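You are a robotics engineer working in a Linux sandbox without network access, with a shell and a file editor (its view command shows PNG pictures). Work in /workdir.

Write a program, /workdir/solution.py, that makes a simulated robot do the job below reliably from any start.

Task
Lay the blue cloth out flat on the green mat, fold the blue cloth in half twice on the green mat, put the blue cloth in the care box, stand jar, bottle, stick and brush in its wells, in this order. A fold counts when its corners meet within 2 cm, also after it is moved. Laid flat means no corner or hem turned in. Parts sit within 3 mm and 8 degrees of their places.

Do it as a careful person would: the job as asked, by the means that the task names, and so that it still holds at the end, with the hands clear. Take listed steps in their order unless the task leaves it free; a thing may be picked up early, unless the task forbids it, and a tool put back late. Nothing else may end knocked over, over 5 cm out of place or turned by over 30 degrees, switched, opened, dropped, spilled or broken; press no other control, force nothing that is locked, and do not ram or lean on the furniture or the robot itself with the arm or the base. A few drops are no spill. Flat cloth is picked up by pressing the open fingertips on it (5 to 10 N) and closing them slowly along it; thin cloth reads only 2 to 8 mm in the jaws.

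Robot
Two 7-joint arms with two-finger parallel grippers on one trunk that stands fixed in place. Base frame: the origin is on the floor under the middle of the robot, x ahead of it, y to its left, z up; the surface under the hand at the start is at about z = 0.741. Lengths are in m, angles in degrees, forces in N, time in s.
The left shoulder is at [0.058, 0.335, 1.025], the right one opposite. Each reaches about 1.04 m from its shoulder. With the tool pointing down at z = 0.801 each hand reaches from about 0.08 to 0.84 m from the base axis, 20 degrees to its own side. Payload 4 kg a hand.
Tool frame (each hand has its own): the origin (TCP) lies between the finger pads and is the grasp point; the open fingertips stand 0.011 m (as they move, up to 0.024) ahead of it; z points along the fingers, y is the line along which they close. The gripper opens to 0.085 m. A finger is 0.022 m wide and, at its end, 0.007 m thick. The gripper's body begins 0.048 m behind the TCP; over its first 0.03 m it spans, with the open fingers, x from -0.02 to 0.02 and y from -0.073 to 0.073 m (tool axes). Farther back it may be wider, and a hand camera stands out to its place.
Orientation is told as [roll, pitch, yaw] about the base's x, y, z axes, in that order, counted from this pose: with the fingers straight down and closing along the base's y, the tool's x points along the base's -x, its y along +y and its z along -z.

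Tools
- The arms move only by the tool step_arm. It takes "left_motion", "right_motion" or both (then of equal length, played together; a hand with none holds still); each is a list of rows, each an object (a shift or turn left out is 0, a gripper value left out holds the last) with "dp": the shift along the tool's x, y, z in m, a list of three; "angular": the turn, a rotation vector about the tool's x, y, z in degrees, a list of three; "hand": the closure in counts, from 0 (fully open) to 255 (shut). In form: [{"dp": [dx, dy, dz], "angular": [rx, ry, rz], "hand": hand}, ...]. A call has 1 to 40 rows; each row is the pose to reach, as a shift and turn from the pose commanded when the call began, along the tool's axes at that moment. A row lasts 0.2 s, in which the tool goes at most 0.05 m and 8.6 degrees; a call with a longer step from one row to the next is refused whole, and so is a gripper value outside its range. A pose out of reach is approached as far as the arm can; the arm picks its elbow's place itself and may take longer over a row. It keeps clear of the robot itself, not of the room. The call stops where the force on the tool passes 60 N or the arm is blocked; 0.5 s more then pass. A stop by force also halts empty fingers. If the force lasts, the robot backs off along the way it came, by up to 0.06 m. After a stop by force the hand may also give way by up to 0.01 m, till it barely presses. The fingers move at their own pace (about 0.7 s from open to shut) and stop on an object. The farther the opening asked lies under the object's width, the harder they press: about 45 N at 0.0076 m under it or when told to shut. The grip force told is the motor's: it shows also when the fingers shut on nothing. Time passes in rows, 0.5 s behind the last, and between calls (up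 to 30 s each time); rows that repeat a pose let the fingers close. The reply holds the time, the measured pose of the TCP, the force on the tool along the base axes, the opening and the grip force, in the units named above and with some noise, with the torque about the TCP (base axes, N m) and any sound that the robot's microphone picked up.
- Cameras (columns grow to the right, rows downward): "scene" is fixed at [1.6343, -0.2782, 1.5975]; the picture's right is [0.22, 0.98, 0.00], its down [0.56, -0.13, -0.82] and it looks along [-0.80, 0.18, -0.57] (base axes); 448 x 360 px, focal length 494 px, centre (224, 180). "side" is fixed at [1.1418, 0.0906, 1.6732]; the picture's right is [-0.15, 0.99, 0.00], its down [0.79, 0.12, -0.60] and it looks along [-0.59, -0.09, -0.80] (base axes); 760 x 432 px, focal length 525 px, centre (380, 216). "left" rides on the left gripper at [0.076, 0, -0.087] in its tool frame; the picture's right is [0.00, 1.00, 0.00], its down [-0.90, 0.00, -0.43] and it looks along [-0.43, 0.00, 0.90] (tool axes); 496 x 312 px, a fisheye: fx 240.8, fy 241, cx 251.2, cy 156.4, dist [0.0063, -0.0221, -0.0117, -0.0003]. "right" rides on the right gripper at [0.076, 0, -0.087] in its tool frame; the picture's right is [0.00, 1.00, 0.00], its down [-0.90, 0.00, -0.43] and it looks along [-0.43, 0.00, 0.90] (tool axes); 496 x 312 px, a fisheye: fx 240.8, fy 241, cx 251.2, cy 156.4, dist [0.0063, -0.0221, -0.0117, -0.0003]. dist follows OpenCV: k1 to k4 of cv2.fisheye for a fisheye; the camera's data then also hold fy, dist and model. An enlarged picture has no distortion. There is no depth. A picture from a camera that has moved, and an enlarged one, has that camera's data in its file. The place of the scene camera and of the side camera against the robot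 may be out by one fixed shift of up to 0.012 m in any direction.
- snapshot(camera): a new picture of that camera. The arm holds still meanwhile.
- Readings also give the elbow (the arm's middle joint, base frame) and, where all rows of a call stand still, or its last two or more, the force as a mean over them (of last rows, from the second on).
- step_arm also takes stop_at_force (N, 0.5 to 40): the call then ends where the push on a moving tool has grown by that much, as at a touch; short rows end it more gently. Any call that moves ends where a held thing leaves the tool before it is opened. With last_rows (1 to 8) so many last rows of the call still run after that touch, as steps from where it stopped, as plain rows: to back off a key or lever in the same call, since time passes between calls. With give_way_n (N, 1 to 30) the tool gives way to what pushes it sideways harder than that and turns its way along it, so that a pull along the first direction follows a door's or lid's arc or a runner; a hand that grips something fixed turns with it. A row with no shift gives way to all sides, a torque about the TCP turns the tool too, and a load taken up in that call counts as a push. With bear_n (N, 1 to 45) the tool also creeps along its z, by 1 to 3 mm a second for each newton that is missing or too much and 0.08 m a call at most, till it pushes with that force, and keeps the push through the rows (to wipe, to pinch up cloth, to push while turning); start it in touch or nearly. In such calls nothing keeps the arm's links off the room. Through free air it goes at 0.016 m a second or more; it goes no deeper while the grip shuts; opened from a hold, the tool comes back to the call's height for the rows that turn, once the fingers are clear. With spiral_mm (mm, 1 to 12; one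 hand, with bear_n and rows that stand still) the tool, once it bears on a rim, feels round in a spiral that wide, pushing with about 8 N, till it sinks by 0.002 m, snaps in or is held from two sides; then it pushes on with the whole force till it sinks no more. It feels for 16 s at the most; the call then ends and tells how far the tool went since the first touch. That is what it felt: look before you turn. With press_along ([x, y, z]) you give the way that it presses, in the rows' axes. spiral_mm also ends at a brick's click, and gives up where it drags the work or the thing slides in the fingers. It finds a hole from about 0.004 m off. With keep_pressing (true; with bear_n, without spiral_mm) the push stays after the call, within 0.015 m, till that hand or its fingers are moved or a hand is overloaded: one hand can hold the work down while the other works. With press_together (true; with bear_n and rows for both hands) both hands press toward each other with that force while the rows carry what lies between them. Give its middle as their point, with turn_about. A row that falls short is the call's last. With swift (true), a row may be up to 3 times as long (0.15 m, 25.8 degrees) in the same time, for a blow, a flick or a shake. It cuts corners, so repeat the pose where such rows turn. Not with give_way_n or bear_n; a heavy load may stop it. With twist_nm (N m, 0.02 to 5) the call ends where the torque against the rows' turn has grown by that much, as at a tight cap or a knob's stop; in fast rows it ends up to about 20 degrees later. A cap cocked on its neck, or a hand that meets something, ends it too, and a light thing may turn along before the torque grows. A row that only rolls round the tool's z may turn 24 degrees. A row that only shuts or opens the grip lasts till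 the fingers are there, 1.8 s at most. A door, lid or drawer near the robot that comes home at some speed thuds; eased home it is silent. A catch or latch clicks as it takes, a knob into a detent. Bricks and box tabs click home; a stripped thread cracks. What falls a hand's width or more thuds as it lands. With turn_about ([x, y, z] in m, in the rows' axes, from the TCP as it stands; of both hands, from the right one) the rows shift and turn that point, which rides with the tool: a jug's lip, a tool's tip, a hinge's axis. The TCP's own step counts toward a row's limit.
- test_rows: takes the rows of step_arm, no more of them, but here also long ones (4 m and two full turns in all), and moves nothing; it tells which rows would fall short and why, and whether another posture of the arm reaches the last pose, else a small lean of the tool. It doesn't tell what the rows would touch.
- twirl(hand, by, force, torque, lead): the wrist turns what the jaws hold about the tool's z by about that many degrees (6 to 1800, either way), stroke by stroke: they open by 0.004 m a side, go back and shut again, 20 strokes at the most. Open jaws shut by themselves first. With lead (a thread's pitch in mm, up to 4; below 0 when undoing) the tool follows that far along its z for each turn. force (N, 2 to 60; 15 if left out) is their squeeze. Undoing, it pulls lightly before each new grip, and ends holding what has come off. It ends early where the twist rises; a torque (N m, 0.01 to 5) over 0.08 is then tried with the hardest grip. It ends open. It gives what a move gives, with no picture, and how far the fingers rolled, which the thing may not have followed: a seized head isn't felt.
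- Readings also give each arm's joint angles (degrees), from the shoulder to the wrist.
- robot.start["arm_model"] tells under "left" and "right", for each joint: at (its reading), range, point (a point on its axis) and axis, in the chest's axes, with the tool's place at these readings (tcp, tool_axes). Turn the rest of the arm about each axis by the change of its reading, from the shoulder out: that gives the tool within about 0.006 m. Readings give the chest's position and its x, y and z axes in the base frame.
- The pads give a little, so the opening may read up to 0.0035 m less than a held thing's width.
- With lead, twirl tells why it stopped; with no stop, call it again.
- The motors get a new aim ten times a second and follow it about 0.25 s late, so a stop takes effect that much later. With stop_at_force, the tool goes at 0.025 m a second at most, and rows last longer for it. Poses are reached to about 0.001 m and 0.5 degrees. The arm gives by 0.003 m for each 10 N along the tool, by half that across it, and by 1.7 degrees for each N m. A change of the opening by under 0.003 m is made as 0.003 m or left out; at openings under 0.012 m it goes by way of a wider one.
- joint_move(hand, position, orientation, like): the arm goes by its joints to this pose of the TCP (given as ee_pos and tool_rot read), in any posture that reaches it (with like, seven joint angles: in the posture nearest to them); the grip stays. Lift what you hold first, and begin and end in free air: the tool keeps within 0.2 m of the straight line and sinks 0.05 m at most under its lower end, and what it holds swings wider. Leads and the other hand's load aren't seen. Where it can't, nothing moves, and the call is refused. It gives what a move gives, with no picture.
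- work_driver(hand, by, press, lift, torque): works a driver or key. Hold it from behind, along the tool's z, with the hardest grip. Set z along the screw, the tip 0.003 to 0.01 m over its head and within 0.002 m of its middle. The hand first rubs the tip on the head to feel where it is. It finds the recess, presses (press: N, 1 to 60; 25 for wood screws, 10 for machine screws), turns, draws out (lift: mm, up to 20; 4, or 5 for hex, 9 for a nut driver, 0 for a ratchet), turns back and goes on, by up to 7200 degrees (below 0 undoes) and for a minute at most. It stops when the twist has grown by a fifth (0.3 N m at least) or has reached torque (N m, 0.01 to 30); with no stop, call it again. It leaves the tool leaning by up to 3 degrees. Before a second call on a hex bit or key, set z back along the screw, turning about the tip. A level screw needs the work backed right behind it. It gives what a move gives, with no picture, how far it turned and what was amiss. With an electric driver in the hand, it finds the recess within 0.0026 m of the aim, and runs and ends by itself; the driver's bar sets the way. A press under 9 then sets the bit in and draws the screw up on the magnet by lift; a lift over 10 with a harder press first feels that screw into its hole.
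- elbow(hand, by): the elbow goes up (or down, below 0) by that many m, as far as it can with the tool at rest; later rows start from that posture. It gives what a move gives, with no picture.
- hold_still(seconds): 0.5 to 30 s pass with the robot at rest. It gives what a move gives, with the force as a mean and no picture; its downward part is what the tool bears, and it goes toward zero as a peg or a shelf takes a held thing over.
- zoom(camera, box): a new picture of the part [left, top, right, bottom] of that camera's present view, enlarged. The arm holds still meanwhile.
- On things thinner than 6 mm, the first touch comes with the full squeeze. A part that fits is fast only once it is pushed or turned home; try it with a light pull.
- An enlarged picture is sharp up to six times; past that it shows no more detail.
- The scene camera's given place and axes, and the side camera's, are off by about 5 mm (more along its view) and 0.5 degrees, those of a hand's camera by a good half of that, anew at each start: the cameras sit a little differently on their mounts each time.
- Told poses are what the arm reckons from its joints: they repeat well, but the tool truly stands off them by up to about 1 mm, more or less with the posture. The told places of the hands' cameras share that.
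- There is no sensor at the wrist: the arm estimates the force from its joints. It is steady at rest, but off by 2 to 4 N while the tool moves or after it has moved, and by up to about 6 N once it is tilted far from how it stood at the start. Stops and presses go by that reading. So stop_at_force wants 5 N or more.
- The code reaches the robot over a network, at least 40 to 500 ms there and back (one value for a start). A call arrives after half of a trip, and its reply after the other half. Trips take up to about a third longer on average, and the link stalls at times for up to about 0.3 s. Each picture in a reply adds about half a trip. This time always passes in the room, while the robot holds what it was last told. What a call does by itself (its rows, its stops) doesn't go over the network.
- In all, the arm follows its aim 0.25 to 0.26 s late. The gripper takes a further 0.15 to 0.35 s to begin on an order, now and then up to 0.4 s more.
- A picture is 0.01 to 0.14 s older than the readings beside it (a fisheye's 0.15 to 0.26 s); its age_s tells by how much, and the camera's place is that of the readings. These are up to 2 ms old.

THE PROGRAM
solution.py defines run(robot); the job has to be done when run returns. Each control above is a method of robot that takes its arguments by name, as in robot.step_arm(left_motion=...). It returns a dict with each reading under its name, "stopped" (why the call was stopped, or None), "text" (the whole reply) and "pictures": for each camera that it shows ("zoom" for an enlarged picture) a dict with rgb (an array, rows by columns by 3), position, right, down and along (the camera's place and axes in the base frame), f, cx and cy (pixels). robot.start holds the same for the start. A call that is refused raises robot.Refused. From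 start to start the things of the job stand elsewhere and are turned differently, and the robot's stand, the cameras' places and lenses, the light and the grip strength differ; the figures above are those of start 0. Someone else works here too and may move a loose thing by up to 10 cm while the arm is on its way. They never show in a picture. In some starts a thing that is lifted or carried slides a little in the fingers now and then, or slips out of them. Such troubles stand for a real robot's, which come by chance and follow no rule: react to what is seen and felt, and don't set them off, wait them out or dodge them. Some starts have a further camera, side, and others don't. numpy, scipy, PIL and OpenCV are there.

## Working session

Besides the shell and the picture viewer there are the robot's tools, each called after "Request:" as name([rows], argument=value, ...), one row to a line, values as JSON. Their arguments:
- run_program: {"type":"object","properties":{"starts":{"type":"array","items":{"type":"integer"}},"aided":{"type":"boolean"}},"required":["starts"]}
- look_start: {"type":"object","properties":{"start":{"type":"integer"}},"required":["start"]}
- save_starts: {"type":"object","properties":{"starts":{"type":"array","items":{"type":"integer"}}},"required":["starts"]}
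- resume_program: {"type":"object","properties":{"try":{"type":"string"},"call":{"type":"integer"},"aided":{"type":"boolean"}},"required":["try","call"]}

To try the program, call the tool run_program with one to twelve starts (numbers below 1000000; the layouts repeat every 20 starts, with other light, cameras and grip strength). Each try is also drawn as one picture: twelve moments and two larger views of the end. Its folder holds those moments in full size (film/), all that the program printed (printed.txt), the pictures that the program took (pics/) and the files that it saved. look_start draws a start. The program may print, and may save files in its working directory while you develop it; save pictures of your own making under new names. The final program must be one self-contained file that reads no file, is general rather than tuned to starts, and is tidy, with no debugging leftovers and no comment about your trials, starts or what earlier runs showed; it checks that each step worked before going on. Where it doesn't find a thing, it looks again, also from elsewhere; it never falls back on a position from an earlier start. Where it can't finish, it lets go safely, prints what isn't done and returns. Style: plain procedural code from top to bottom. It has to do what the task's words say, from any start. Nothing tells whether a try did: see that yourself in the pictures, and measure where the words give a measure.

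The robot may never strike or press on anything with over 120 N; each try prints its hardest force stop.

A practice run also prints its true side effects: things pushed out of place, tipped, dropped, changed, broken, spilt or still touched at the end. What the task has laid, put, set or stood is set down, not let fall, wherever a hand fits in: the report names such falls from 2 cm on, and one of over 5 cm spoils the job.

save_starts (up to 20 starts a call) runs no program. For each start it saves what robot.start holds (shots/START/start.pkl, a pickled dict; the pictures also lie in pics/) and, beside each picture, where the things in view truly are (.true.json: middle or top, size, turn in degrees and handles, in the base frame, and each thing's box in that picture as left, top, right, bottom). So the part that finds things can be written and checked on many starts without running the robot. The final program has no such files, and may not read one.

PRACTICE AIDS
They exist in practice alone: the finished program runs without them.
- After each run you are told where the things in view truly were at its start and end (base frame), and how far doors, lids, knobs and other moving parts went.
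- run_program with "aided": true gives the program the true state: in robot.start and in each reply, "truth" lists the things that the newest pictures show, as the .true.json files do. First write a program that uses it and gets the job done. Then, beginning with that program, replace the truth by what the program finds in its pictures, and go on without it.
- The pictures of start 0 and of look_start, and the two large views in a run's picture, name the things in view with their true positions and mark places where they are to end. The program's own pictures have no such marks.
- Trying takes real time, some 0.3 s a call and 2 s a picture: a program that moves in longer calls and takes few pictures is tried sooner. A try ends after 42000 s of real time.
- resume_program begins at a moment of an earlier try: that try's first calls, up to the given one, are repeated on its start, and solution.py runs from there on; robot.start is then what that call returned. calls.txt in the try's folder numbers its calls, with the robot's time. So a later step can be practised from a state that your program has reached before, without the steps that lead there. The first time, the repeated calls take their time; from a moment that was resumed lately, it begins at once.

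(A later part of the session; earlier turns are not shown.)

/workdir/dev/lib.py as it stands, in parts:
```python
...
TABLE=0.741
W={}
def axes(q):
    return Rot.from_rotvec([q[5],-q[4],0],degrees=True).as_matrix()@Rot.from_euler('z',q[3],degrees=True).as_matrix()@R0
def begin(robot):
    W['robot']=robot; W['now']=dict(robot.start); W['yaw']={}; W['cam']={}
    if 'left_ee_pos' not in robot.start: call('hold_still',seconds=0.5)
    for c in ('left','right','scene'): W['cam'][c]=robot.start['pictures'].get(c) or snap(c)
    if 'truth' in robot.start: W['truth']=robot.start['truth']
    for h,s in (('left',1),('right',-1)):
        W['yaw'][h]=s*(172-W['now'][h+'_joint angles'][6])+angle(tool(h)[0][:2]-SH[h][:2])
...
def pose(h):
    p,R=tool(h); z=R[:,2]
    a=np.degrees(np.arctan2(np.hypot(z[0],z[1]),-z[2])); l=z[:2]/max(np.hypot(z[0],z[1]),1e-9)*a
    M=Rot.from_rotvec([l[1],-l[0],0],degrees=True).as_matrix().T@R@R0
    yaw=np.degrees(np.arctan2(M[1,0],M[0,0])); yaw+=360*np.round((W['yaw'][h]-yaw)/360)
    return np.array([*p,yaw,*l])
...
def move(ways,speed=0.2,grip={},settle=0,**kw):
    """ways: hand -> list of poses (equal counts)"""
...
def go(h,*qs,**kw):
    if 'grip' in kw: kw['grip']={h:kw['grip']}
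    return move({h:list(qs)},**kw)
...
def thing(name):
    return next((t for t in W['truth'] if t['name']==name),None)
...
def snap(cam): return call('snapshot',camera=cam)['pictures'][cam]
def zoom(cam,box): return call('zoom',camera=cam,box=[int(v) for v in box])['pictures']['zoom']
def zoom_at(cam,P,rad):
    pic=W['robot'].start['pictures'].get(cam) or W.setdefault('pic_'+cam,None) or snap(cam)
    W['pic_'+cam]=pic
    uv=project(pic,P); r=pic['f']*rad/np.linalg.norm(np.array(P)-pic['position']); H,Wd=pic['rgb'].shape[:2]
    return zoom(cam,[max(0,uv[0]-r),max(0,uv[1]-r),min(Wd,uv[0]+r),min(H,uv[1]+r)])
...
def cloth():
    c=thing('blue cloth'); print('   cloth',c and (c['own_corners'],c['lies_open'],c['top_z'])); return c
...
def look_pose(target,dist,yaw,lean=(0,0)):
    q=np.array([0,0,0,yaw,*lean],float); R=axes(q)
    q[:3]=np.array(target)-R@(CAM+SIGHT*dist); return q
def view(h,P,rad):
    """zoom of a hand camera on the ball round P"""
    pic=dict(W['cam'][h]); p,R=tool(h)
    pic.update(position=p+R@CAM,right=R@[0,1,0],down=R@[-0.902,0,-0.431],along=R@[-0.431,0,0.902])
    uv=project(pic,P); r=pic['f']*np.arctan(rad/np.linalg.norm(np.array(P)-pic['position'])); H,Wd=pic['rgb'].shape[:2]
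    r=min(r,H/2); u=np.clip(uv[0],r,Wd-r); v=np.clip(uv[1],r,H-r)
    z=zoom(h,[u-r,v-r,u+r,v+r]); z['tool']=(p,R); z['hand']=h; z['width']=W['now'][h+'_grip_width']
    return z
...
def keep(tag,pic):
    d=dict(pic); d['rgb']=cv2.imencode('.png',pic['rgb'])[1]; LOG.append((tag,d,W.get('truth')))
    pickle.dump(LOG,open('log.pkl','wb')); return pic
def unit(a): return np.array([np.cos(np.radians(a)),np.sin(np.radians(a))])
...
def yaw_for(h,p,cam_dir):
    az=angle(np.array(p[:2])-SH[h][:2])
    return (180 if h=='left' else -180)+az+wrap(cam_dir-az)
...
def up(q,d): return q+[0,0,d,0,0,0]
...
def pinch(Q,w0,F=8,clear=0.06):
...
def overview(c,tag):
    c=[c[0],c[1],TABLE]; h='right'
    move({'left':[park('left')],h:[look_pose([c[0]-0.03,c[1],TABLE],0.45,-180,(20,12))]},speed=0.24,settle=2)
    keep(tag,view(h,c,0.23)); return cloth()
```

```bash
cd /workdir; ls; cat dev/lib.py
```

```text
dev
pics
runs
shots
solution.py
start0
tmp
import numpy as np, cv2, time
from scipy.spatial.transform import Rotation as Rot
R0=np.diag([-1.,1,-1])
TABLE=0.741
W={}
def axes(q):
    return Rot.from_rotvec([q[5],-q[4],0],degrees=True).as_matrix()@Rot.from_euler('z',q[3],degrees=True).as_matrix()@R0
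def begin(robot):
    W['robot']=robot; W['now']=dict(robot.start); W['yaw']={}; W['cam']={}
    if 'left_ee_pos' not in robot.start: call('hold_still',seconds=0.5)
    for c in ('left','right','scene'): W['cam'][c]=robot.start['pictures'].get(c) or snap(c)
    if 'truth' in robot.start: W['truth']=robot.start['truth']
    for h,s in (('left',1),('right',-1)):
        W['yaw'][h]=s*(172-W['now'][h+'_joint angles'][6])+angle(tool(h)[0][:2]-SH[h][:2])
def call(name,**kw):
    r=getattr(W['robot'],name)(**kw)
    if 'left_ee_pos' in r: W['now']=r
    if 'truth' in r: W['truth']=r['truth']
    return r
def tool(h):
    return np.array(W['now'][h+'_ee_pos'],float),Rot.from_euler('xyz',W['now'][h+'_tool_rot'],degrees=True).as_matrix()@R0
def pose(h):
    p,R=tool(h); z=R[:,2]
    a=np.degrees(np.arctan2(np.hypot(z[0],z[1]),-z[2])); l=z[:2]/max(np.hypot(z[0],z[1]),1e-9)*a
    M=Rot.from_rotvec([l[1],-l[0],0],degrees=True).as_matrix().T@R@R0
    yaw=np.degrees(np.arctan2(M[1,0],M[0,0])); yaw+=360*np.round((W['yaw'][h]-yaw)/360)
    return np.array([*p,yaw,*l])
def counts(w): return int(np.clip(round(255*(1-w/0.085)),0,255))
def rows_of(h,path,grips=None):
    p,R=tool(h); out=[]
    for i,q in enumerate(path):
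        row={'dp':[float(v) for v in R.T@(q[:3]-p)],'angular':[float(v) for v in Rot.from_matrix(R.T@axes(q)).as_rotvec(degrees=True)]}
        if grips is not None: row['hand']=int(grips[i])
        out.append(row)
    return out
def move(ways,speed=0.2,grip={},settle=0,**kw):
    """ways: hand -> list of poses (equal counts)"""
    ways={h:np.vstack([pose(h),np.atleast_2d(np.array(w,float))]) for h,w in ways.items()}
    cost=np.max([np.maximum(np.linalg.norm(np.diff(w[:,:3],axis=0),axis=1)/(speed*0.2),np.linalg.norm(np.diff(w[:,3:],axis=0),axis=1)/8.0) for w in ways.values()],axis=0)
    s=np.r_[0,np.cumsum(np.maximum(cost,1e-3))]
    n=int(np.ceil(s[-1]))+2
    v=np.minimum(1,np.minimum(np.arange(1,n+1),np.arange(n,0,-1))*0.5); t=np.cumsum(v)/v.sum()*s[-1]
    t=np.r_[t,[t[-1]]*settle]
    paths={h:np.array([np.interp(t,s,w[:,k]) for k in range(6)]).T for h,w in ways.items()}
    for i in range(0,len(t),40):
        args={h+'_motion':rows_of(h,p[i:i+40],None if h not in grip else [counts(grip[h])]*40) for h,p in paths.items()}
        r=call('step_arm',**args,**kw)
        for h,p in paths.items(): W['yaw'][h]=p[i:i+40][-1][3]
        extra={k:v for k,v in r.items() if 'reach' in k or 'sound' in k}
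        if r['stopped'] or extra:
            print('  move:',r['stopped'],extra); return r
    return r
def go(h,*qs,**kw):
    if 'grip' in kw: kw['grip']={h:kw['grip']}
    return move({h:list(qs)},**kw)
def still(hs,grips,**kw):
    return call('step_arm',**{h+'_motion':[{'hand':int(g)} for g in grips] for h in hs},**kw)
def info(h):
    n=W['now']; print('   t',n['time'],h[0],np.round(pose(h)[:3],4).tolist(),'F',n[h+'_contact_force'],'w',n[h+'_grip_width'],'gf',n[h+'_grip_force'])
def thing(name):
    return next((t for t in W['truth'] if t['name']==name),None)
def project(pic,P):
    d=np.asarray(P,float)-pic['position']; x,y,z=d@pic['right'],d@pic['down'],d@pic['along']
    if pic.get('model')=='fisheye':
        r=np.hypot(x,y)+1e-12; th=np.arctan2(r,z); k=pic['dist']; t2=th*th
        s=th*(1+t2*(k[0]+t2*(k[1]+t2*(k[2]+t2*k[3]))))/r
        s=np.where(th<1.2,s,1e3)
    else: s=1/np.maximum(z,1e-4)
    return np.stack([pic['cx']+pic['f']*x*s,pic['cy']+pic.get('fy',pic['f'])*y*s],-1)
def rays(pic,uv):
    uv=np.asarray(uv,float); x=(uv[...,0]-pic['cx'])/pic['f']; y=(uv[...,1]-pic['cy'])/pic.get('fy',pic['f'])
    if pic.get('model')=='fisheye':
        r=np.hypot(x,y)+1e-12; th=r.copy(); k=pic['dist']
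        for _ in range(8):
            t2=th*th; th=r/(1+t2*(k[0]+t2*(k[1]+t2*(k[2]+t2*k[3]))))
        x,y,z=x/r*np.sin(th),y/r*np.sin(th),np.cos(th)
    else: z=np.ones_like(x)
    d=x[...,None]*pic['right']+y[...,None]*pic['down']+z[...,None]*pic['along']
    return d/np.linalg.norm(d,axis=-1,keepdims=True)
def on_plane(pic,uv,z):
    d=rays(pic,uv); return pic['position']+d*((z-pic['position'][2])/d[...,2])[...,None]
def plan(pic,c,half,z=TABLE,res=0.001):
    g=np.arange(-half,half,res); X,Y=np.meshgrid(c[0]+g,c[1]+g,indexing='ij')
    uv=project(pic,np.stack([X,Y,np.full_like(X,z)],-1)).astype(np.float32)
    return cv2.remap(pic['rgb'],uv[...,0],uv[...,1],cv2.INTER_LINEAR)
def snap(cam): return call('snapshot',camera=cam)['pictures'][cam]
def zoom(cam,box): return call('zoom',camera=cam,box=[int(v) for v in box])['pictures']['zoom']
def zoom_at(cam,P,rad):
    pic=W['robot'].start['pictures'].get(cam) or W.setdefault('pic_'+cam,None) or snap(cam)
    W['pic_'+cam]=pic
    uv=project(pic,P); r=pic['f']*rad/np.linalg.norm(np.array(P)-pic['position']); H,Wd=pic['rgb'].shape[:2]
    return zoom(cam,[max(0,uv[0]-r),max(0,uv[1]-r),min(Wd,uv[0]+r),min(H,uv[1]+r)])
def save(name,rgb): cv2.imwrite(name,rgb[:,:,::-1])
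def cloth():
    c=thing('blue cloth'); print('   cloth',c and (c['own_corners'],c['lies_open'],c['top_z'])); return c
def press(hs,n=7):
    r=call('step_arm',**{h+'_motion':[{}]*4 for h in hs},bear_n=n)
    return r

KEYS=[[0.467, 0.278, 1.041], [0.477, 0.406, 1.067], [0.489, 0.237, 0.984], [0.462, 0.286, 1.09], [0.493, 0.228, 1.039], [0.547, 0.306, 0.994], [0.501, 0.209, 1.016], [0.52, 0.35, 1.004], [0.512, 0.181, 1.014], [0.507, 0.195, 1.042], [0.529, 0.225, 0.989], [0.485, 0.245, 1.075], [0.51, 0.323, 1.014], [0.515, 0.334, 1.037], [0.503, 0.205, 1.018], [0.516, 0.357, 1.005], [0.508, 0.367, 1.079], [0.535, 0.528, 0.997], [0.49, 0.235, 1.067], [0.436, 0.324, 1.084]]
def which():
    return int(np.argmin(np.linalg.norm(np.array(KEYS)-W['robot'].start['left_ee_pos'],axis=1)))
SH={'left':np.array([0.058,0.335,1.025]),'right':np.array([0.058,-0.335,1.025])}
def reach(h,p,yaw,least=0,far=0.70):
    u=np.array(p[:2])-SH[h][:2]; u/=np.linalg.norm(u)
    for a in np.arange(least,80,2.0):
        q=np.array([*p,yaw,*(u*a)]); wr=q[:3]-0.3095*axes(q)[:,2]
        if np.linalg.norm(wr-SH[h])<far: break
    return q
def shut(hs,w0,n=6,**kw):
    g=np.linspace(counts(w0),255,n+1)[1:].tolist()+[255]*3
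    return call('step_arm',**{h+'_motion':[{'hand':int(v),'dp':[0.0003*(i%2==0),0,0]} for i,v in enumerate(g)] for h in hs},**kw)
import pickle
CAM=np.array([0.076,0,-0.087]); SIGHT=np.array([-0.233,0,0.972])
def look_pose(target,dist,yaw,lean=(0,0)):
    q=np.array([0,0,0,yaw,*lean],float); R=axes(q)
    q[:3]=np.array(target)-R@(CAM+SIGHT*dist); return q
def view(h,P,rad):
    """zoom of a hand camera on the ball round P"""
    pic=dict(W['cam'][h]); p,R=tool(h)
    pic.update(position=p+R@CAM,right=R@[0,1,0],down=R@[-0.902,0,-0.431],along=R@[-0.431,0,0.902])
    uv=project(pic,P); r=pic['f']*np.arctan(rad/np.linalg.norm(np.array(P)-pic['position'])); H,Wd=pic['rgb'].shape[:2]
    r=min(r,H/2); u=np.clip(uv[0],r,Wd-r); v=np.clip(uv[1],r,H-r)
    z=zoom(h,[u-r,v-r,u+r,v+r]); z['tool']=(p,R); z['hand']=h; z['width']=W['now'][h+'_grip_width']
    return z
LOG=[]
def keep(tag,pic):
    d=dict(pic); d['rgb']=cv2.imencode('.png',pic['rgb'])[1]; LOG.append((tag,d,W.get('truth')))
    pickle.dump(LOG,open('log.pkl','wb')); return pic
def unit(a): return np.array([np.cos(np.radians(a)),np.sin(np.radians(a))])
def angle(v): return np.degrees(np.arctan2(v[1],v[0]))
def wrap(a): return (a+180)%360-180
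def blue(rgb):
    f=cv2.GaussianBlur(rgb.astype(np.float32),(0,0),0.8)+1
    return (f[...,2]>1.25*f[...,0])&(f[...,2]>1.03*f[...,1])&(f[...,2]>50)
def reaches(h,q,far=0.715):
    wr=q[:3]-0.3095*axes(q)[:,2]; return np.linalg.norm(wr-SH[h])<far
def yaw_for(h,p,cam_dir):
    az=angle(np.array(p[:2])-SH[h][:2])
    return (180 if h=='left' else -180)+az+wrap(cam_dir-az)
def touch_pose(h,p,line,w=0.035,z=TABLE):
    """pose whose fingertips touch at p, tool x along the line; least lean"""
    az=angle(np.array(p[:2])-SH[h][:2]); line=line if abs(wrap(line-az))<=90 else line+180
    for a in np.arange(0,50,1.0):
        q=np.array([0,0,0,yaw_for(h,p,line),*(unit(line)*a)]); R=axes(q)
        q[:3]=np.array([p[0],p[1],z])-R@[-0.011*min(a/15,1),0,0.022]
        if reaches(h,q): return q
def site(mask,c,half,res,corner,w,margin=0.003):
    I,J=np.nonzero(mask); P=np.stack([I,J],1)*res+np.array(c[:2])-half
    d=np.linalg.norm(P-corner,axis=1); near=P[d<0.04]; u=near.mean(0)-corner; u/=np.linalg.norm(u); v=np.array([-u[1],u[0]])
    dist=cv2.distanceTransform(mask.astype(np.uint8),cv2.DIST_L2,5)*res
    for s in np.arange(0.02,0.08,0.002):
        pts=np.array([corner+u*s+v*k*(w/2+0.004) for k in (-1,1)]); ij=np.round((pts-np.array(c[:2])+half)/res).astype(int)
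        if dist[ij[:,0],ij[:,1]].min()>margin: break
    return corner+u*s,angle(u),s
def look_cloth(h,c,tag,dist=0.45):
    c=np.array([c[0],c[1],TABLE]); az=angle(c[:2]-SH[h][:2])
    for a in range(13,60,2):
        q=look_pose(c,dist,yaw_for(h,c,az),unit(az)*a)
        if reaches(h,q,0.70): break
    return q
def park(h): return np.array([0.42,0.38 if h=='left' else -0.38,1.08,180 if h=='left' else -180,15,0])
def lean_to(h,p,yaw,least=0):
    q=reach(h,p,yaw,least,0.71); return q
def tip_pose(h,p,cam_dir,lean=(0,0)):
    """pose with the shut fingertips at p; leans outward as far as the reach needs"""
    u=np.array(p[:2])-SH[h][:2]; u/=np.linalg.norm(u)
    for a in np.arange(0,70,1.0):
        q=np.array([0,0,0,yaw_for(h,p,cam_dir),*(np.array(lean)+u*a)]); q[:3]=np.array(p)-0.024*axes(q)[:,2]
        if reaches(h,q): break
    return q
def up(q,d): return q+[0,0,d,0,0,0]
def holding(h): return W['now'][h+'_grip_width']>0.0008
def pinch(Q,w0,F=8,clear=0.06):
    move({h:[up(Q[h],clear),up(Q[h],0.008)] for h in Q},speed=0.2,grip={h:w0 for h in Q}); ta=W['now']['time']
    call('step_arm',**{h+'_motion':[{}]*3 for h in Q},bear_n=F); z=[pose(h)[2] for h in Q]
    g=np.linspace(counts(w0),counts(0.013),int(w0/0.008))[1:].tolist()+[255]*3
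    call('step_arm',**{h+'_motion':[{'hand':int(v),'dp':[0.001*(i%2==0),0,0.003*max(0,0.5-i/len(g))]} for i,v in enumerate(g)] for h in Q},bear_n=F)
    a=[(W['now'][h+'_grip_width'],W['now'][h+'_grip_force']) for h in Q]
    move({h:[up(pose(h),0.03)] for h in Q},speed=0.1)
    print('  pinch',round(W['now']['time']-ta,1),np.round(z,4),a,[(W['now'][h+'_grip_width'],W['now'][h+'_grip_force']) for h in Q])
    return all(holding(h) for h in Q)
def unpinch(hs,w0,shift):
    call('step_arm',**{h+'_motion':[{}]*3 for h in hs},bear_n=6)
    n=int(w0/0.008); f=np.r_[np.linspace(0.013/w0,1,n),1,1]; rows={}
    for h in hs:
        q=pose(h); rows[h+'_motion']=rows_of(h,[q+[shift[0]*k,shift[1]*k,-0.003*k*k,0,0,0] for k in np.r_[0,f[:-1]]],[counts(w0*k) for k in f])
    call('step_arm',**rows)
    print('  unpinch',[W['now'][h+'_contact_force'] for h in hs])
def lay(hs,cam,foot,d,length,lean=0,end=0.004,drag=0.008,floor=TABLE,speed=0.12):
    """foot: hand -> where the cloth's lower hem is to lie below that hand; d: the way it is laid"""
    d=np.array(d,float)
    def at(h,s,z,k): return tip_pose(h,[*(foot[h]+d*s),floor+z],cam[h],-d*lean*k)
    move({h:[at(h,-0.03,length+0.03,0)] for h in hs},speed=0.15,settle=2)
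    keep('hang',zoom_at('side',[*foot[hs[0]],floor+length/2],0.22)); print('  F',[W['now'][h+'_contact_force'] for h in hs])
    move({h:[at(h,0.02,length-0.012,0),at(h,length*0.6,length*0.55,0.5),at(h,length-0.02,0.035,1),at(h,length+drag,end,1)] for h in hs},speed=speed)
def overview(c,tag):
    c=[c[0],c[1],TABLE]; h='right'
    move({'left':[park('left')],h:[look_pose([c[0]-0.03,c[1],TABLE],0.45,-180,(20,12))]},speed=0.24,settle=2)
    keep(tag,view(h,c,0.23)); return cloth()
```

```bash
cd /workdir; cat dev/e4.py; echo ------; cat dev/e6.py; echo -----; cat dev/e7.py; echo ----; cat dev/off.py; echo ----; cat dev/show.py
```

```text
def run(robot):
    begin(robot); L='left'; R='right'; k=which(); W['truth']=robot.start['truth']
    c=np.array(thing('blue cloth')['centre']); mat=np.array(thing('green mat')['top']); C=np.array(thing('blue cloth')['own_corners'])[:,:2]
    w0=[0.035,0.045][k%2]; F=8
    move({L:[look_cloth(L,c,'')],R:[[0.5,-0.1,0.95,-150,20,15]]},speed=0.24,settle=2,grip={L:w0,R:w0})
    pic=keep('heap',view(L,[c[0],c[1],TABLE],0.19)); m=blue(plan(pic,c,0.25))
    S={h:site(m,c,0.25,0.001,C[i],w0) for h,i in ((L,2),(R,3))}
    Q={h:touch_pose(h,S[h][0],S[h][1]) for h in S}; print(k,S,Q)
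    up=lambda q,d: q+[0,0,d,0,0,0]
    move({h:[up(Q[h],0.12),up(Q[h],0.008)] for h in Q},speed=0.2)
    call('step_arm',**{h+'_motion':[{}]*4 for h in Q},bear_n=F)
    for h in Q: info(h)
    shut([L,R],w0,n=5,bear_n=F)
    for h in Q: info(h); keep('shut',zoom(h,[170,120,330,280]))
    move({h:[up(pose(h),0.06)] for h in Q},speed=0.1)
    for h in Q: info(h); keep('lift',zoom(h,[170,120,330,280]))
    cloth()
    half=0.15-0.5*(S[L][2]+S[R][2])*0.707
    x0=min(mat[0],0.67)-0.15
    yaw={L:Q[L][3]+wrap(-135-S[L][1]),R:Q[R][3]+wrap(135-S[R][1])}; print(yaw,half)
    sg={L:1,R:-1}
    def at(h,x,z,hf=half): return lean_to(h,[x,mat[1]+sg[h]*hf,z],yaw[h])
    mid={h:lean_to(h,[*(0.7*Q[h][:2]+0.3*np.array([mat[0]+0.15,mat[1]+sg[h]*half])),TABLE+0.28],0.6*Q[h][3]+0.4*yaw[h]) for h in Q}
    move({h:[mid[h],at(h,mat[0]+0.05,TABLE+0.36,half-0.015)] for h in Q},speed=0.15,settle=2)
    keep('hang',zoom_at('scene',[mat[0],mat[1],0.95],0.25)); cloth()
    move({h:[at(h,x0-0.03,TABLE+0.33)] for h in Q},speed=0.12,settle=2)
    for h in Q: info(h)
    keep('hang',zoom_at('scene',[x0,mat[1],0.95],0.25)); cloth()
    move({h:[at(h,x0+0.02,TABLE+0.27),at(h,x0+0.15,TABLE+0.15),at(h,x0+0.25,TABLE+0.05),at(h,x0+0.28,TABLE+0.028)] for h in Q},speed=0.12,settle=1)
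    for h in Q: info(h)
    keep('down',zoom_at('side',mat,0.25)); cloth()
    move({h:[up(pose(h),0.003)] for h in Q},grip={h:0.04 for h in Q},settle=3)
    move({h:[up(pose(h),0.08)] for h in Q})
    c=[x0+0.15,mat[1],TABLE]
    move({L:[look_cloth(L,c,'')],R:[park(R)]},speed=0.24,settle=2,grip={L:0,R:0.04})
    keep('flat',view(L,c,0.22)); cloth()
------
def run(robot):
    begin(robot); L='left'; R='right'; H=[L,R]; snap('scene'); mat=np.array(thing('green mat')['top'])
    W['pic_side']=snap('side')
    C=np.array(cloth()['own_corners'])[:,:2]; w0=0.04; S=0.305
    e=C[1]-C[0]; e/=np.linalg.norm(e); n=np.array([e[1],-e[0]]); dep=0.011+w0/2
    Q={L:touch_pose(L,C[1]-e*0.014+n*dep,angle(e)),R:touch_pose(R,C[0]+e*0.014+n*dep,angle(e))}
    Q[L][3]=yaw_for(L,Q[L],angle(e)); Q[R][3]=yaw_for(R,Q[R],angle(-e))
    if not pinch(Q,w0,clear=0.1): return
    half=np.linalg.norm(Q[L][:2]-Q[R][:2])/2-0.001; cam={L:90,R:-90}; sg={L:1,R:-1}
    length=S-dep-w0/2
    move({h:[tip_pose(h,[mat[0]+0.05,mat[1]+sg[h]*half,TABLE+0.22],cam[h])] for h in H},speed=0.15)
    lay(H,cam,{h:np.array([mat[0]+S/2,mat[1]+sg[h]*half]) for h in H},[-1,0],length)
    for h in H: keep('down',zoom(h,[170,120,330,280]))
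    unpinch(H,w0,[-w0/2,0]); move({h:[up(pose(h),0.08)] for h in H})
    C=np.array(overview(mat,'flat')['own_corners'])[:,:2]
    # fold 1
    a=(C[1]+C[2])/2; b=(C[0]+C[3])/2; e=a-b; e/=np.linalg.norm(e)
    Q={L:touch_pose(L,a-e*0.014,angle(e)),R:touch_pose(R,b+e*0.014,angle(e))}
    Q[L][3]=yaw_for(L,Q[L],angle(e)); Q[R][3]=yaw_for(R,Q[R],angle(-e))
    if not pinch(Q,w0,clear=0.1): return
    half=np.linalg.norm(Q[L][:2]-Q[R][:2])/2-0.001; length=S/2-w0/2
    move({h:[tip_pose(h,[*Q[h][:2],TABLE+length+0.03],cam[h])] for h in H},speed=0.12)
    lay(H,cam,{h:np.array([mat[0]+S/4,mat[1]+sg[h]*half]) for h in H},[-1,0],length,lean=35,end=0.015)
    for h in H: keep('down',zoom(h,[170,120,330,280]))
    move({h:[pose(h)] for h in H},grip={h:0.022 for h in H},settle=2)
    move({h:[pose(h)+[-0.04,0,0.02,0,0,0],pose(h)+[-0.05,0,0.08,0,-35,0]] for h in H},speed=0.1)
    C=np.array(overview(mat,'fold1')['own_corners'])[:,:2]
    # fold 2
    m=C.mean(0)+[-0.07,0]
    Q={R:touch_pose(R,m,0)}
    if not pinch(Q,0.05,clear=0.1): return
    length=S/2-0.025
    move({R:[tip_pose(R,[*m,TABLE+length+0.03],0)]},speed=0.12); cloth()
    lay([R],{R:0},{R:np.array([m[0],mat[1]+0.05])},[0,-1],length,lean=35,end=0.015)
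    keep('down',zoom(R,[170,120,330,280]))
    move({R:[pose(R)]},grip={R:0.03},settle=2)
    move({R:[pose(R)+[0,-0.04,0.02,0,0,0],pose(R)+[0,-0.05,0.08,0,0,-35]]},speed=0.1)
    overview(mat,'fold2')
-----
def trial(name,Q,w0,F,shift=None):
    hs=list(Q)
    move({h:[up(Q[h],0.07),up(Q[h],0.008)] for h in Q},speed=0.2,grip={h:w0 for h in Q})
    call('step_arm',**{h+'_motion':[{}]*4 for h in Q},bear_n=F); z=[pose(h)[2] for h in Q]
    for h in hs: keep(name+' open',zoom(h,[170,120,330,280]))
    ws=np.r_[np.linspace(w0,0.013,int(w0/0.007))[1:],0,0,0]; rows={}
    for h in hs:
        q=pose(h); sh=np.zeros(2) if shift is None else np.array(shift[h])
        rows[h+'_motion']=rows_of(h,[q+[*(sh*(1-w/w0)),0.0004*(i%2),0,0,0] for i,w in enumerate(np.r_[w0,ws[:-1]])],[counts(w) for w in ws])
    call('step_arm',**rows,bear_n=F); P={h:pose(h) for h in hs}
    a=[(W['now'][h+'_grip_width'],W['now'][h+'_grip_force']) for h in Q]
    move({h:[up(P[h],0.04)] for h in Q},speed=0.1,settle=1)
    for h in hs: keep(name+' lift',zoom(h,[170,120,330,280]))
    keep(name+' side',zoom_at('scene',[0.52,0,0.76],0.17))
    print(name,np.round(z,4),a,[(W['now'][h+'_grip_width'],W['now'][h+'_grip_force']) for h in Q],thing('blue cloth')['own_corners'])
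    move({h:[up(P[h],0.002)] for h in Q},speed=0.1)
    ws=np.r_[np.linspace(0.013,w0,int(w0/0.008)),w0,w0]; rows={}
    for h in hs:
        q=pose(h); sh=np.zeros(2) if shift is None else np.array(shift[h])
        rows[h+'_motion']=rows_of(h,[q+[*(-sh*w/w0),-0.004-0.003*(w/0.04)**2,0,0,0] for w in np.r_[0,ws[:-1]]],[counts(w) for w in ws])
    call('step_arm',**rows)
    move({h:[up(pose(h),0.05)] for h in Q})
def leaning(h,p,cam_dir,a,roll=(0,0)):
    """camera side leans back by a; the lowest edge of the fingertips is at p"""
    q=np.array([0,0,0,yaw_for(h,p,cam_dir),*(-unit(cam_dir)*a+np.array(roll))]); R=axes(q)
    q[:3]=np.array([*p,TABLE])-R@[0.011*np.sign(a),0,0.022]; return q
def run(robot):
    begin(robot); L='left'; R='right'; snap('scene'); cloth()
    xh=0.584; xc=0.43
    trial('A',{L:leaning(L,[xh+0.002,0.085],0,15),R:leaning(R,[xc+0.002,-0.085],0,-15)},0.045,8)
    trial('B',{L:leaning(L,[xh-0.012,0.085],0,0),R:leaning(R,[0.51,-0.085],0,0)},0.06,22)
    trial('C',{L:leaning(L,[0.51,0.158-0.017],0,0,(0,-2)),R:leaning(R,[0.51,-0.155+0.017],0,0,(0,2))},0.05,10,{L:[0,-0.022],R:[0,0.022]})
    C=np.array(thing('blue cloth')['own_corners'])[:,:2]
    trial('D',{L:leaning(L,(C[1]+C[2])/2-unit(45)*0.016,45,0),R:leaning(R,(C[0]+C[3])/2-unit(-45)*0.016,-45,0)},0.07,8)
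    overview([0.51,0],'end')
----
import sys,glob,pickle,re
sys.path.insert(0,'/workdir/dev')
import numpy as np, cv2
def load(d):
    out=[]
    for tag,p,t in pickle.load(open(d+'/log.pkl','rb')):
        if isinstance(p,dict) and 'rgb' in p:
            p=dict(p); p['rgb']=cv2.imdecode(p['rgb'],1)
        out.append((tag,p,{x['name']:x for x in (t or [])}))
    return out
def runs(n): return sorted(glob.glob(f'/workdir/runs/{n:03d}_start*'),key=lambda s:int(re.findall(r'start(\d+)',s)[0]))
def grid(ims,cols,out='/workdir/tmp/t.png',labels=None):
    h=max(i.shape[0] for i in ims); w=max(i.shape[1] for i in ims); o=[]
    for k,i in enumerate(ims):
        if i.ndim==2: i=np.dstack([i]*3)
        i=cv2.copyMakeBorder(np.ascontiguousarray(i[:,:,::-1]),0,h-i.shape[0],0,w-i.shape[1],cv2.BORDER_CONSTANT)
        if labels: cv2.putText(i,str(labels[k]),(3,14),0,0.5,(0,255,255),1)
        o.append(i)
    while len(o)%cols: o.append(np.zeros_like(o[0]))
    cv2.imwrite(out,np.vstack([np.hstack(o[r:r+cols]) for r in range(0,len(o),cols)]))
----
import sys; sys.path.insert(0,'/workdir/dev')
from off import *
n=int(sys.argv[1]); w=int(sys.argv[2]); cols=int(sys.argv[3]); pat=sys.argv[4] if len(sys.argv)>4 else '.'; st=sys.argv[5].split(',') if len(sys.argv)>5 else None
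ims=[];lab=[]
for d in runs(n):
    s=d.split('start')[-1]
    if st and s not in st: continue
    for i,(tag,p,t) in enumerate(load(d)):
        if re.search(pat,tag) and isinstance(p,dict) and 'rgb' in p:
            k=w/max(p['rgb'].shape[:2]); ims.append(cv2.resize(p['rgb'],None,fx=k,fy=k,interpolation=cv2.INTER_AREA)); lab.append(f'{s} {i} {tag}')
grid(ims,cols,labels=lab)
```

View /workdir/start0/pics/000_side.png

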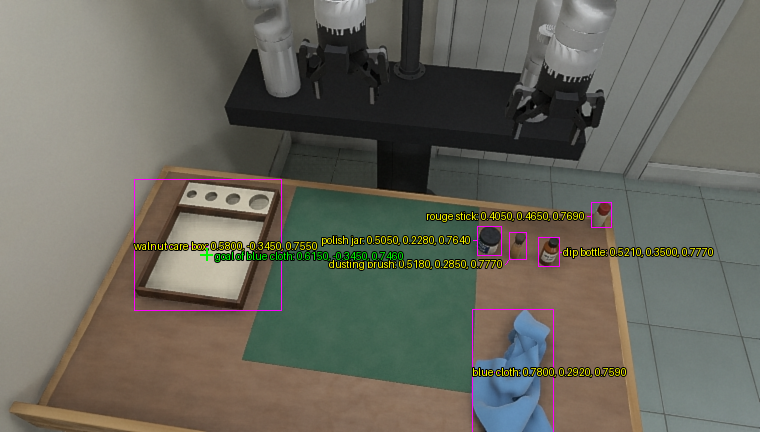

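```bash
cd /workdir; ls runs; cat shots/0/pics/*side*.true.json 2>/dev/null | head -c 5000; ls shots/0 shots/0/pics; cat runs/008_start17/calls.txt | tail -30
```

```text
002_start0
003_start0
004_start1
004_start15
004_start17
004_start2
004_start3
004_start5
005_start0
005_start1
005_start10
005_start13
005_start14
005_start16
005_start17
005_start3
005_start4
005_start6
005_start7
005_start9
006_start0
006_start17
006_start3
006_start4
007_start17
008_start17
009_start17
010_start17
{"time_s": 0.0, "things": [{"name": "blue cloth", "centre": [0.78, 0.292, 0.759], "corners": [[0.925, 0.266, 0.754], [0.91, 0.366, 0.741], [0.654, 0.3, 0.767], [0.661, 0.288, 0.741]], "top_z": 0.802, "own_corners": [[0.661, 0.288, 0.741], [0.763, 0.268, 0.741], [0.91, 0.366, 0.741], [0.758, 0.218, 0.741]], "lies_open": 0.27, "box": [472, 309, 553, 432]}, {"name": "green mat", "top": [0.61, 0.0, 0.741], "size": [0.42, 0.42], "yaw": -90.0}, {"name": "care box", "top": [0.615, -0.345, 0.746], "size": [0.2, 0.201], "yaw": -90.0}, {"name": "polish jar", "centre": [0.505, 0.228, 0.764], "size": [0.044, 0.044, 0.046], "yaw": 25.0, "tilt": 2, "foot_top_z": [0.74, 0.787], "box": [477, 226, 501, 255]}, {"name": "dip bottle", "centre": [0.521, 0.35, 0.777], "size": [0.03, 0.03, 0.074], "yaw": 100.0, "tilt": 0, "foot_top_z": [0.74, 0.814], "box": [538, 237, 559, 266]}, {"name": "rouge stick", "centre": [0.405, 0.465, 0.769], "size": [0.025, 0.025, 0.058], "yaw": -119.0, "tilt": 0, "foot_top_z": [0.74, 0.798], "box": [591, 202, 611, 227]}, {"name": "dusting brush", "centre": [0.518, 0.285, 0.777], "size": [0.02, 0.02, 0.074], "yaw": -69.0, "tilt": 0, "foot_top_z": [0.74, 0.814], "box": [509, 232, 526, 259]}, {"name": "walnut care box", "centre": [0.58, -0.345, 0.755], "size": [0.214, 0.286, 0.03], "yaw":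 -90.0, "tilt": 0, "foot_top_z": [0.74, 0.77], "box": [134, 179, 281, 310]}]}shots/0:
pics
start.pkl

shots/0/pics:
000_left.json
000_left.png
000_left.true.json
000_right.json
000_right.png
000_right.true.json
000_scene.json
000_scene.png
000_scene.true.json
000_side.json
000_side.png
000_side.true.json
37 75.1 s step_arm
38 79.0 s step_arm
39 79.1 s zoom
40 83.1 s step_arm
41 84.3 s step_arm
42 86.3 s step_arm
43 87.8 s step_arm
44 90.0 s step_arm
45 92.2 s step_arm
46 92.4 s zoom
47 95.7 s step_arm
48 95.8 s zoom
49 96.0 s zoom
50 98.1 s step_arm
51 100.7 s step_arm
52 104.5 s step_arm
53 104.6 s zoom
54 107.5 s step_arm
55 108.8 s step_arm
56 111.0 s step_arm
57 112.5 s step_arm
58 114.7 s step_arm
59 116.9 s step_arm
60 117.0 s zoom
61 120.2 s step_arm
62 120.3 s zoom
63 122.6 s step_arm
64 125.0 s step_arm
65 127.6 s step_arm
66 127.7 s zoom
```

```bash
cd /workdir; cat >> dev/lib.py <<'EOF'
def edge_pose(h,p,cam_dir,a,z=TABLE,ahead=0.021):
    """fingers point along cam_dir by a; the lowest edge of the fingertips is at p"""
    q=np.array([0,0,0,yaw_for(h,p,cam_dir),*(unit(cam_dir)*a)]); R=axes(q)
    q[:3]=np.array([p[0],p[1],z])-R@[-0.011*np.clip(a/10,-1,1),0,ahead]; return q
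def shift(q,d): return q+np.r_[d,np.zeros(6-len(d))]
def spread():
    C=np.array(thing('blue cloth')['own_corners']); return np.round(np.linalg.norm(C[:,None]-C[None],axis=2)[np.triu_indices(4,1)]*1000).astype(int).tolist()
def side(tag,P,rad=0.2): return keep(tag,zoom_at('side',P,rad))
def scene(tag,P,rad=0.2): return keep(tag,zoom_at('scene',P,rad))
EOF
cat > dev/e9.py <<'EOF'
def run(robot):
    begin(robot); L='left'; R='right'; H=[L,R]; W['pic_side']=snap('side'); C=np.array(cloth()['own_corners'])[:,:2]
    far=(C[1]+C[2])/2; near=np.array([0.43,far[1]]); ins=0.018
    Q={L:edge_pose(L,near+unit(-45)*ins,-45,25),R:edge_pose(R,far-unit(45)*(ins+0.005),45,25)}
    move({h:[up(Q[h],0.15)] for h in H},grip={h:0.07 for h in H})
    if not pinch(Q,0.07): return
    for h in H: keep('lift',zoom(h,[170,120,330,280]))
    y0=far[1]; S=0.305
    def at(y,z): return {h:shift(Q[h],[0,y-y0,z]) for h in H}
    def way(*pts): return {h:[at(*p)[h] for p in pts] for h in H}
    ye=0.08
    move(way((y0-0.06,0.15),(ye+0.03,0.33)),speed=0.12,settle=2); scene('hang',[0.5,ye,0.9]); cloth()
    move(way((ye-0.02,S-0.02),(ye-0.17,0.17)),speed=0.1,settle=1); scene('half',[0.5,0,0.8]); side('half',[0.5,0,0.8]); C=np.array(cloth()['own_corners'])[:,:2]
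    ye=(C[0,1]+C[3,1])/2
    move(way((ye-0.13,0.14),(ye-0.05,0.08),(ye-0.01,0.03),(ye,0.006)),speed=0.1,settle=1); scene('down',[0.5,0,0.8],0.15); cloth()
    for h in H: keep('down',zoom(h,[170,120,330,280]))
    move({h:[pose(h)] for h in H},grip={h:0.04 for h in H},settle=2)
    move({h:[up(pose(h),0.08)] for h in H},speed=0.1)
    C=np.array(overview([0.51,0],'fold2')['own_corners'])[:,:2]; print(spread()); scene('fold2',[0.5,0,0.75],0.15)
    c=C.mean(0)
    q=edge_pose(R,c-unit(45)*0.024,45,10)
    if not pinch({R:q},0.07): return
    keep('lift',zoom(R,[170,120,330,280]))
    go(R,shift(q,[-0.05,-0.05,0.12]),shift(q,[-0.07,-0.07,0.26]),speed=0.1,settle=2); scene('hang',[0.5,0,0.88],0.15); side('hang',[0.5,0,0.88],0.15)
    box=np.array([0.515,-0.345]); d=unit(-45); end=box+d*(0.11-0.024)
    def at(s,z): return edge_pose(R,end+d*s,-45,10,z=0.746+z)
    go(R,at(-0.2,0.26),speed=0.15,settle=2); scene('hang',[*box,0.85],0.17)
    go(R,at(-0.19,0.2),at(-0.1,0.12),at(-0.02,0.04),at(0,0.008),speed=0.1,settle=1); side('in',[*box,0.75],0.15)
    go(R,pose(R),grip=0.035,settle=2); go(R,up(pose(R),0.08),speed=0.1)
    go(R,look_pose([*box,TABLE],0.4,-180,(13,0)),settle=2); keep('box',view(R,[*box,TABLE],0.15)); cloth(); print(spread())
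EOF
cat dev/lib.py dev/e9.py > solution.py
```

```text
(no output)
```

Request:
resume_program(try="008_start17", call=52, aided=true)

```text
start 17: the program ran to its end; ended at 166 s after 42 calls; force stops 0; side effects: none; picture: runs/011_start17/film.png
truly, at the start (base frame, m): blue cloth middle [0.613, 0.265, 0.759], its own corners [[0.501, 0.291, 0.741], [0.598, 0.26, 0.741], [0.76, 0.239, 0.741], [0.581, 0.205, 0.742]], 25% lying open; green mat top [0.51, 0.0, 0.741], turned -90.0 degrees; care box top [0.515, -0.345, 0.746], turned -90.0 degrees; polish jar middle [0.437, 0.299, 0.763], turned 124.0 degrees; dip bottle middle [0.368, 0.442, 0.777], turned 24.0 degrees; rouge stick middle [0.33, 0.316, 0.769], turned -4.0 degrees; dusting brush middle [0.459, 0.394, 0.777], turned 49.0 degrees; walnut care box middle [0.48, -0.345, 0.755], turned -90.0 degrees
truly, at the end (base frame, m): blue cloth middle [0.505, -0.318, 0.762], its own corners [[0.43, -0.133, 0.743], [0.548, -0.252, 0.747], [0.586, -0.465, 0.753], [0.45, -0.299, 0.759]], 38% lying open; green mat top [0.51, 0.0, 0.741], turned -90.0 degrees; care box top [0.515, -0.345, 0.746], turned -90.0 degrees; polish jar middle [0.437, 0.299, 0.763], turned 124.0 degrees; dip bottle middle [0.368, 0.442, 0.777], turned 24.0 degrees; rouge stick middle [0.33, 0.316, 0.769], turned -4.0 degrees; dusting brush middle [0.459, 0.394, 0.777], turned 49.0 degrees; walnut care box middle [0.48, -0.345, 0.755], turned -90.0 degrees
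   cloth ([[0.584, -0.16, 0.742], [0.585, 0.158, 0.742], [0.584, 0.16, 0.742], [0.58, -0.144, 0.743]], 0.53, 0.751)
  pinch 5.3 [0.7664 0.7625] [(0.0084, 36.6), (0.0016, 37.2)] [(0.0079, 35.3), (0.0016, 36.3)]
   cloth ([[0.44, 0.099, 0.742], [0.385, 0.086, 0.942], [0.57, 0.098, 1.069], [0.598, 0.099, 0.819]], 0.12, 1.09)
   cloth ([[0.439, 0.122, 0.743], [0.387, -0.03, 0.796], [0.571, -0.103, 0.91], [0.607, -0.044, 0.746]], 0.31, 0.931)
   cloth ([[0.438, 0.124, 0.742], [0.387, -0.03, 0.746], [0.57, 0.025, 0.744], [0.607, -0.045, 0.745]], 0.29, 0.776)
   cloth ([[0.44, 0.12, 0.743], [0.382, -0.036, 0.747], [0.57, 0.023, 0.742], [0.607, -0.045, 0.746]], 0.31, 0.772)
[166, 162, 235, 197, 225, 78]
  pinch 5.6 [0.7625] [(0.0019, 29.2)] [(0.0019, 36.8)]
   cloth ([[0.43, -0.133, 0.743], [0.548, -0.252, 0.747], [0.586, -0.465, 0.753], [0.45, -0.299, 0.759]], 0.38, 0.791)
[168, 367, 168, 216, 109, 215]
```

```bash
cd /workdir; python3 dev/show.py 11 330 5
```

```text
(no output)
```

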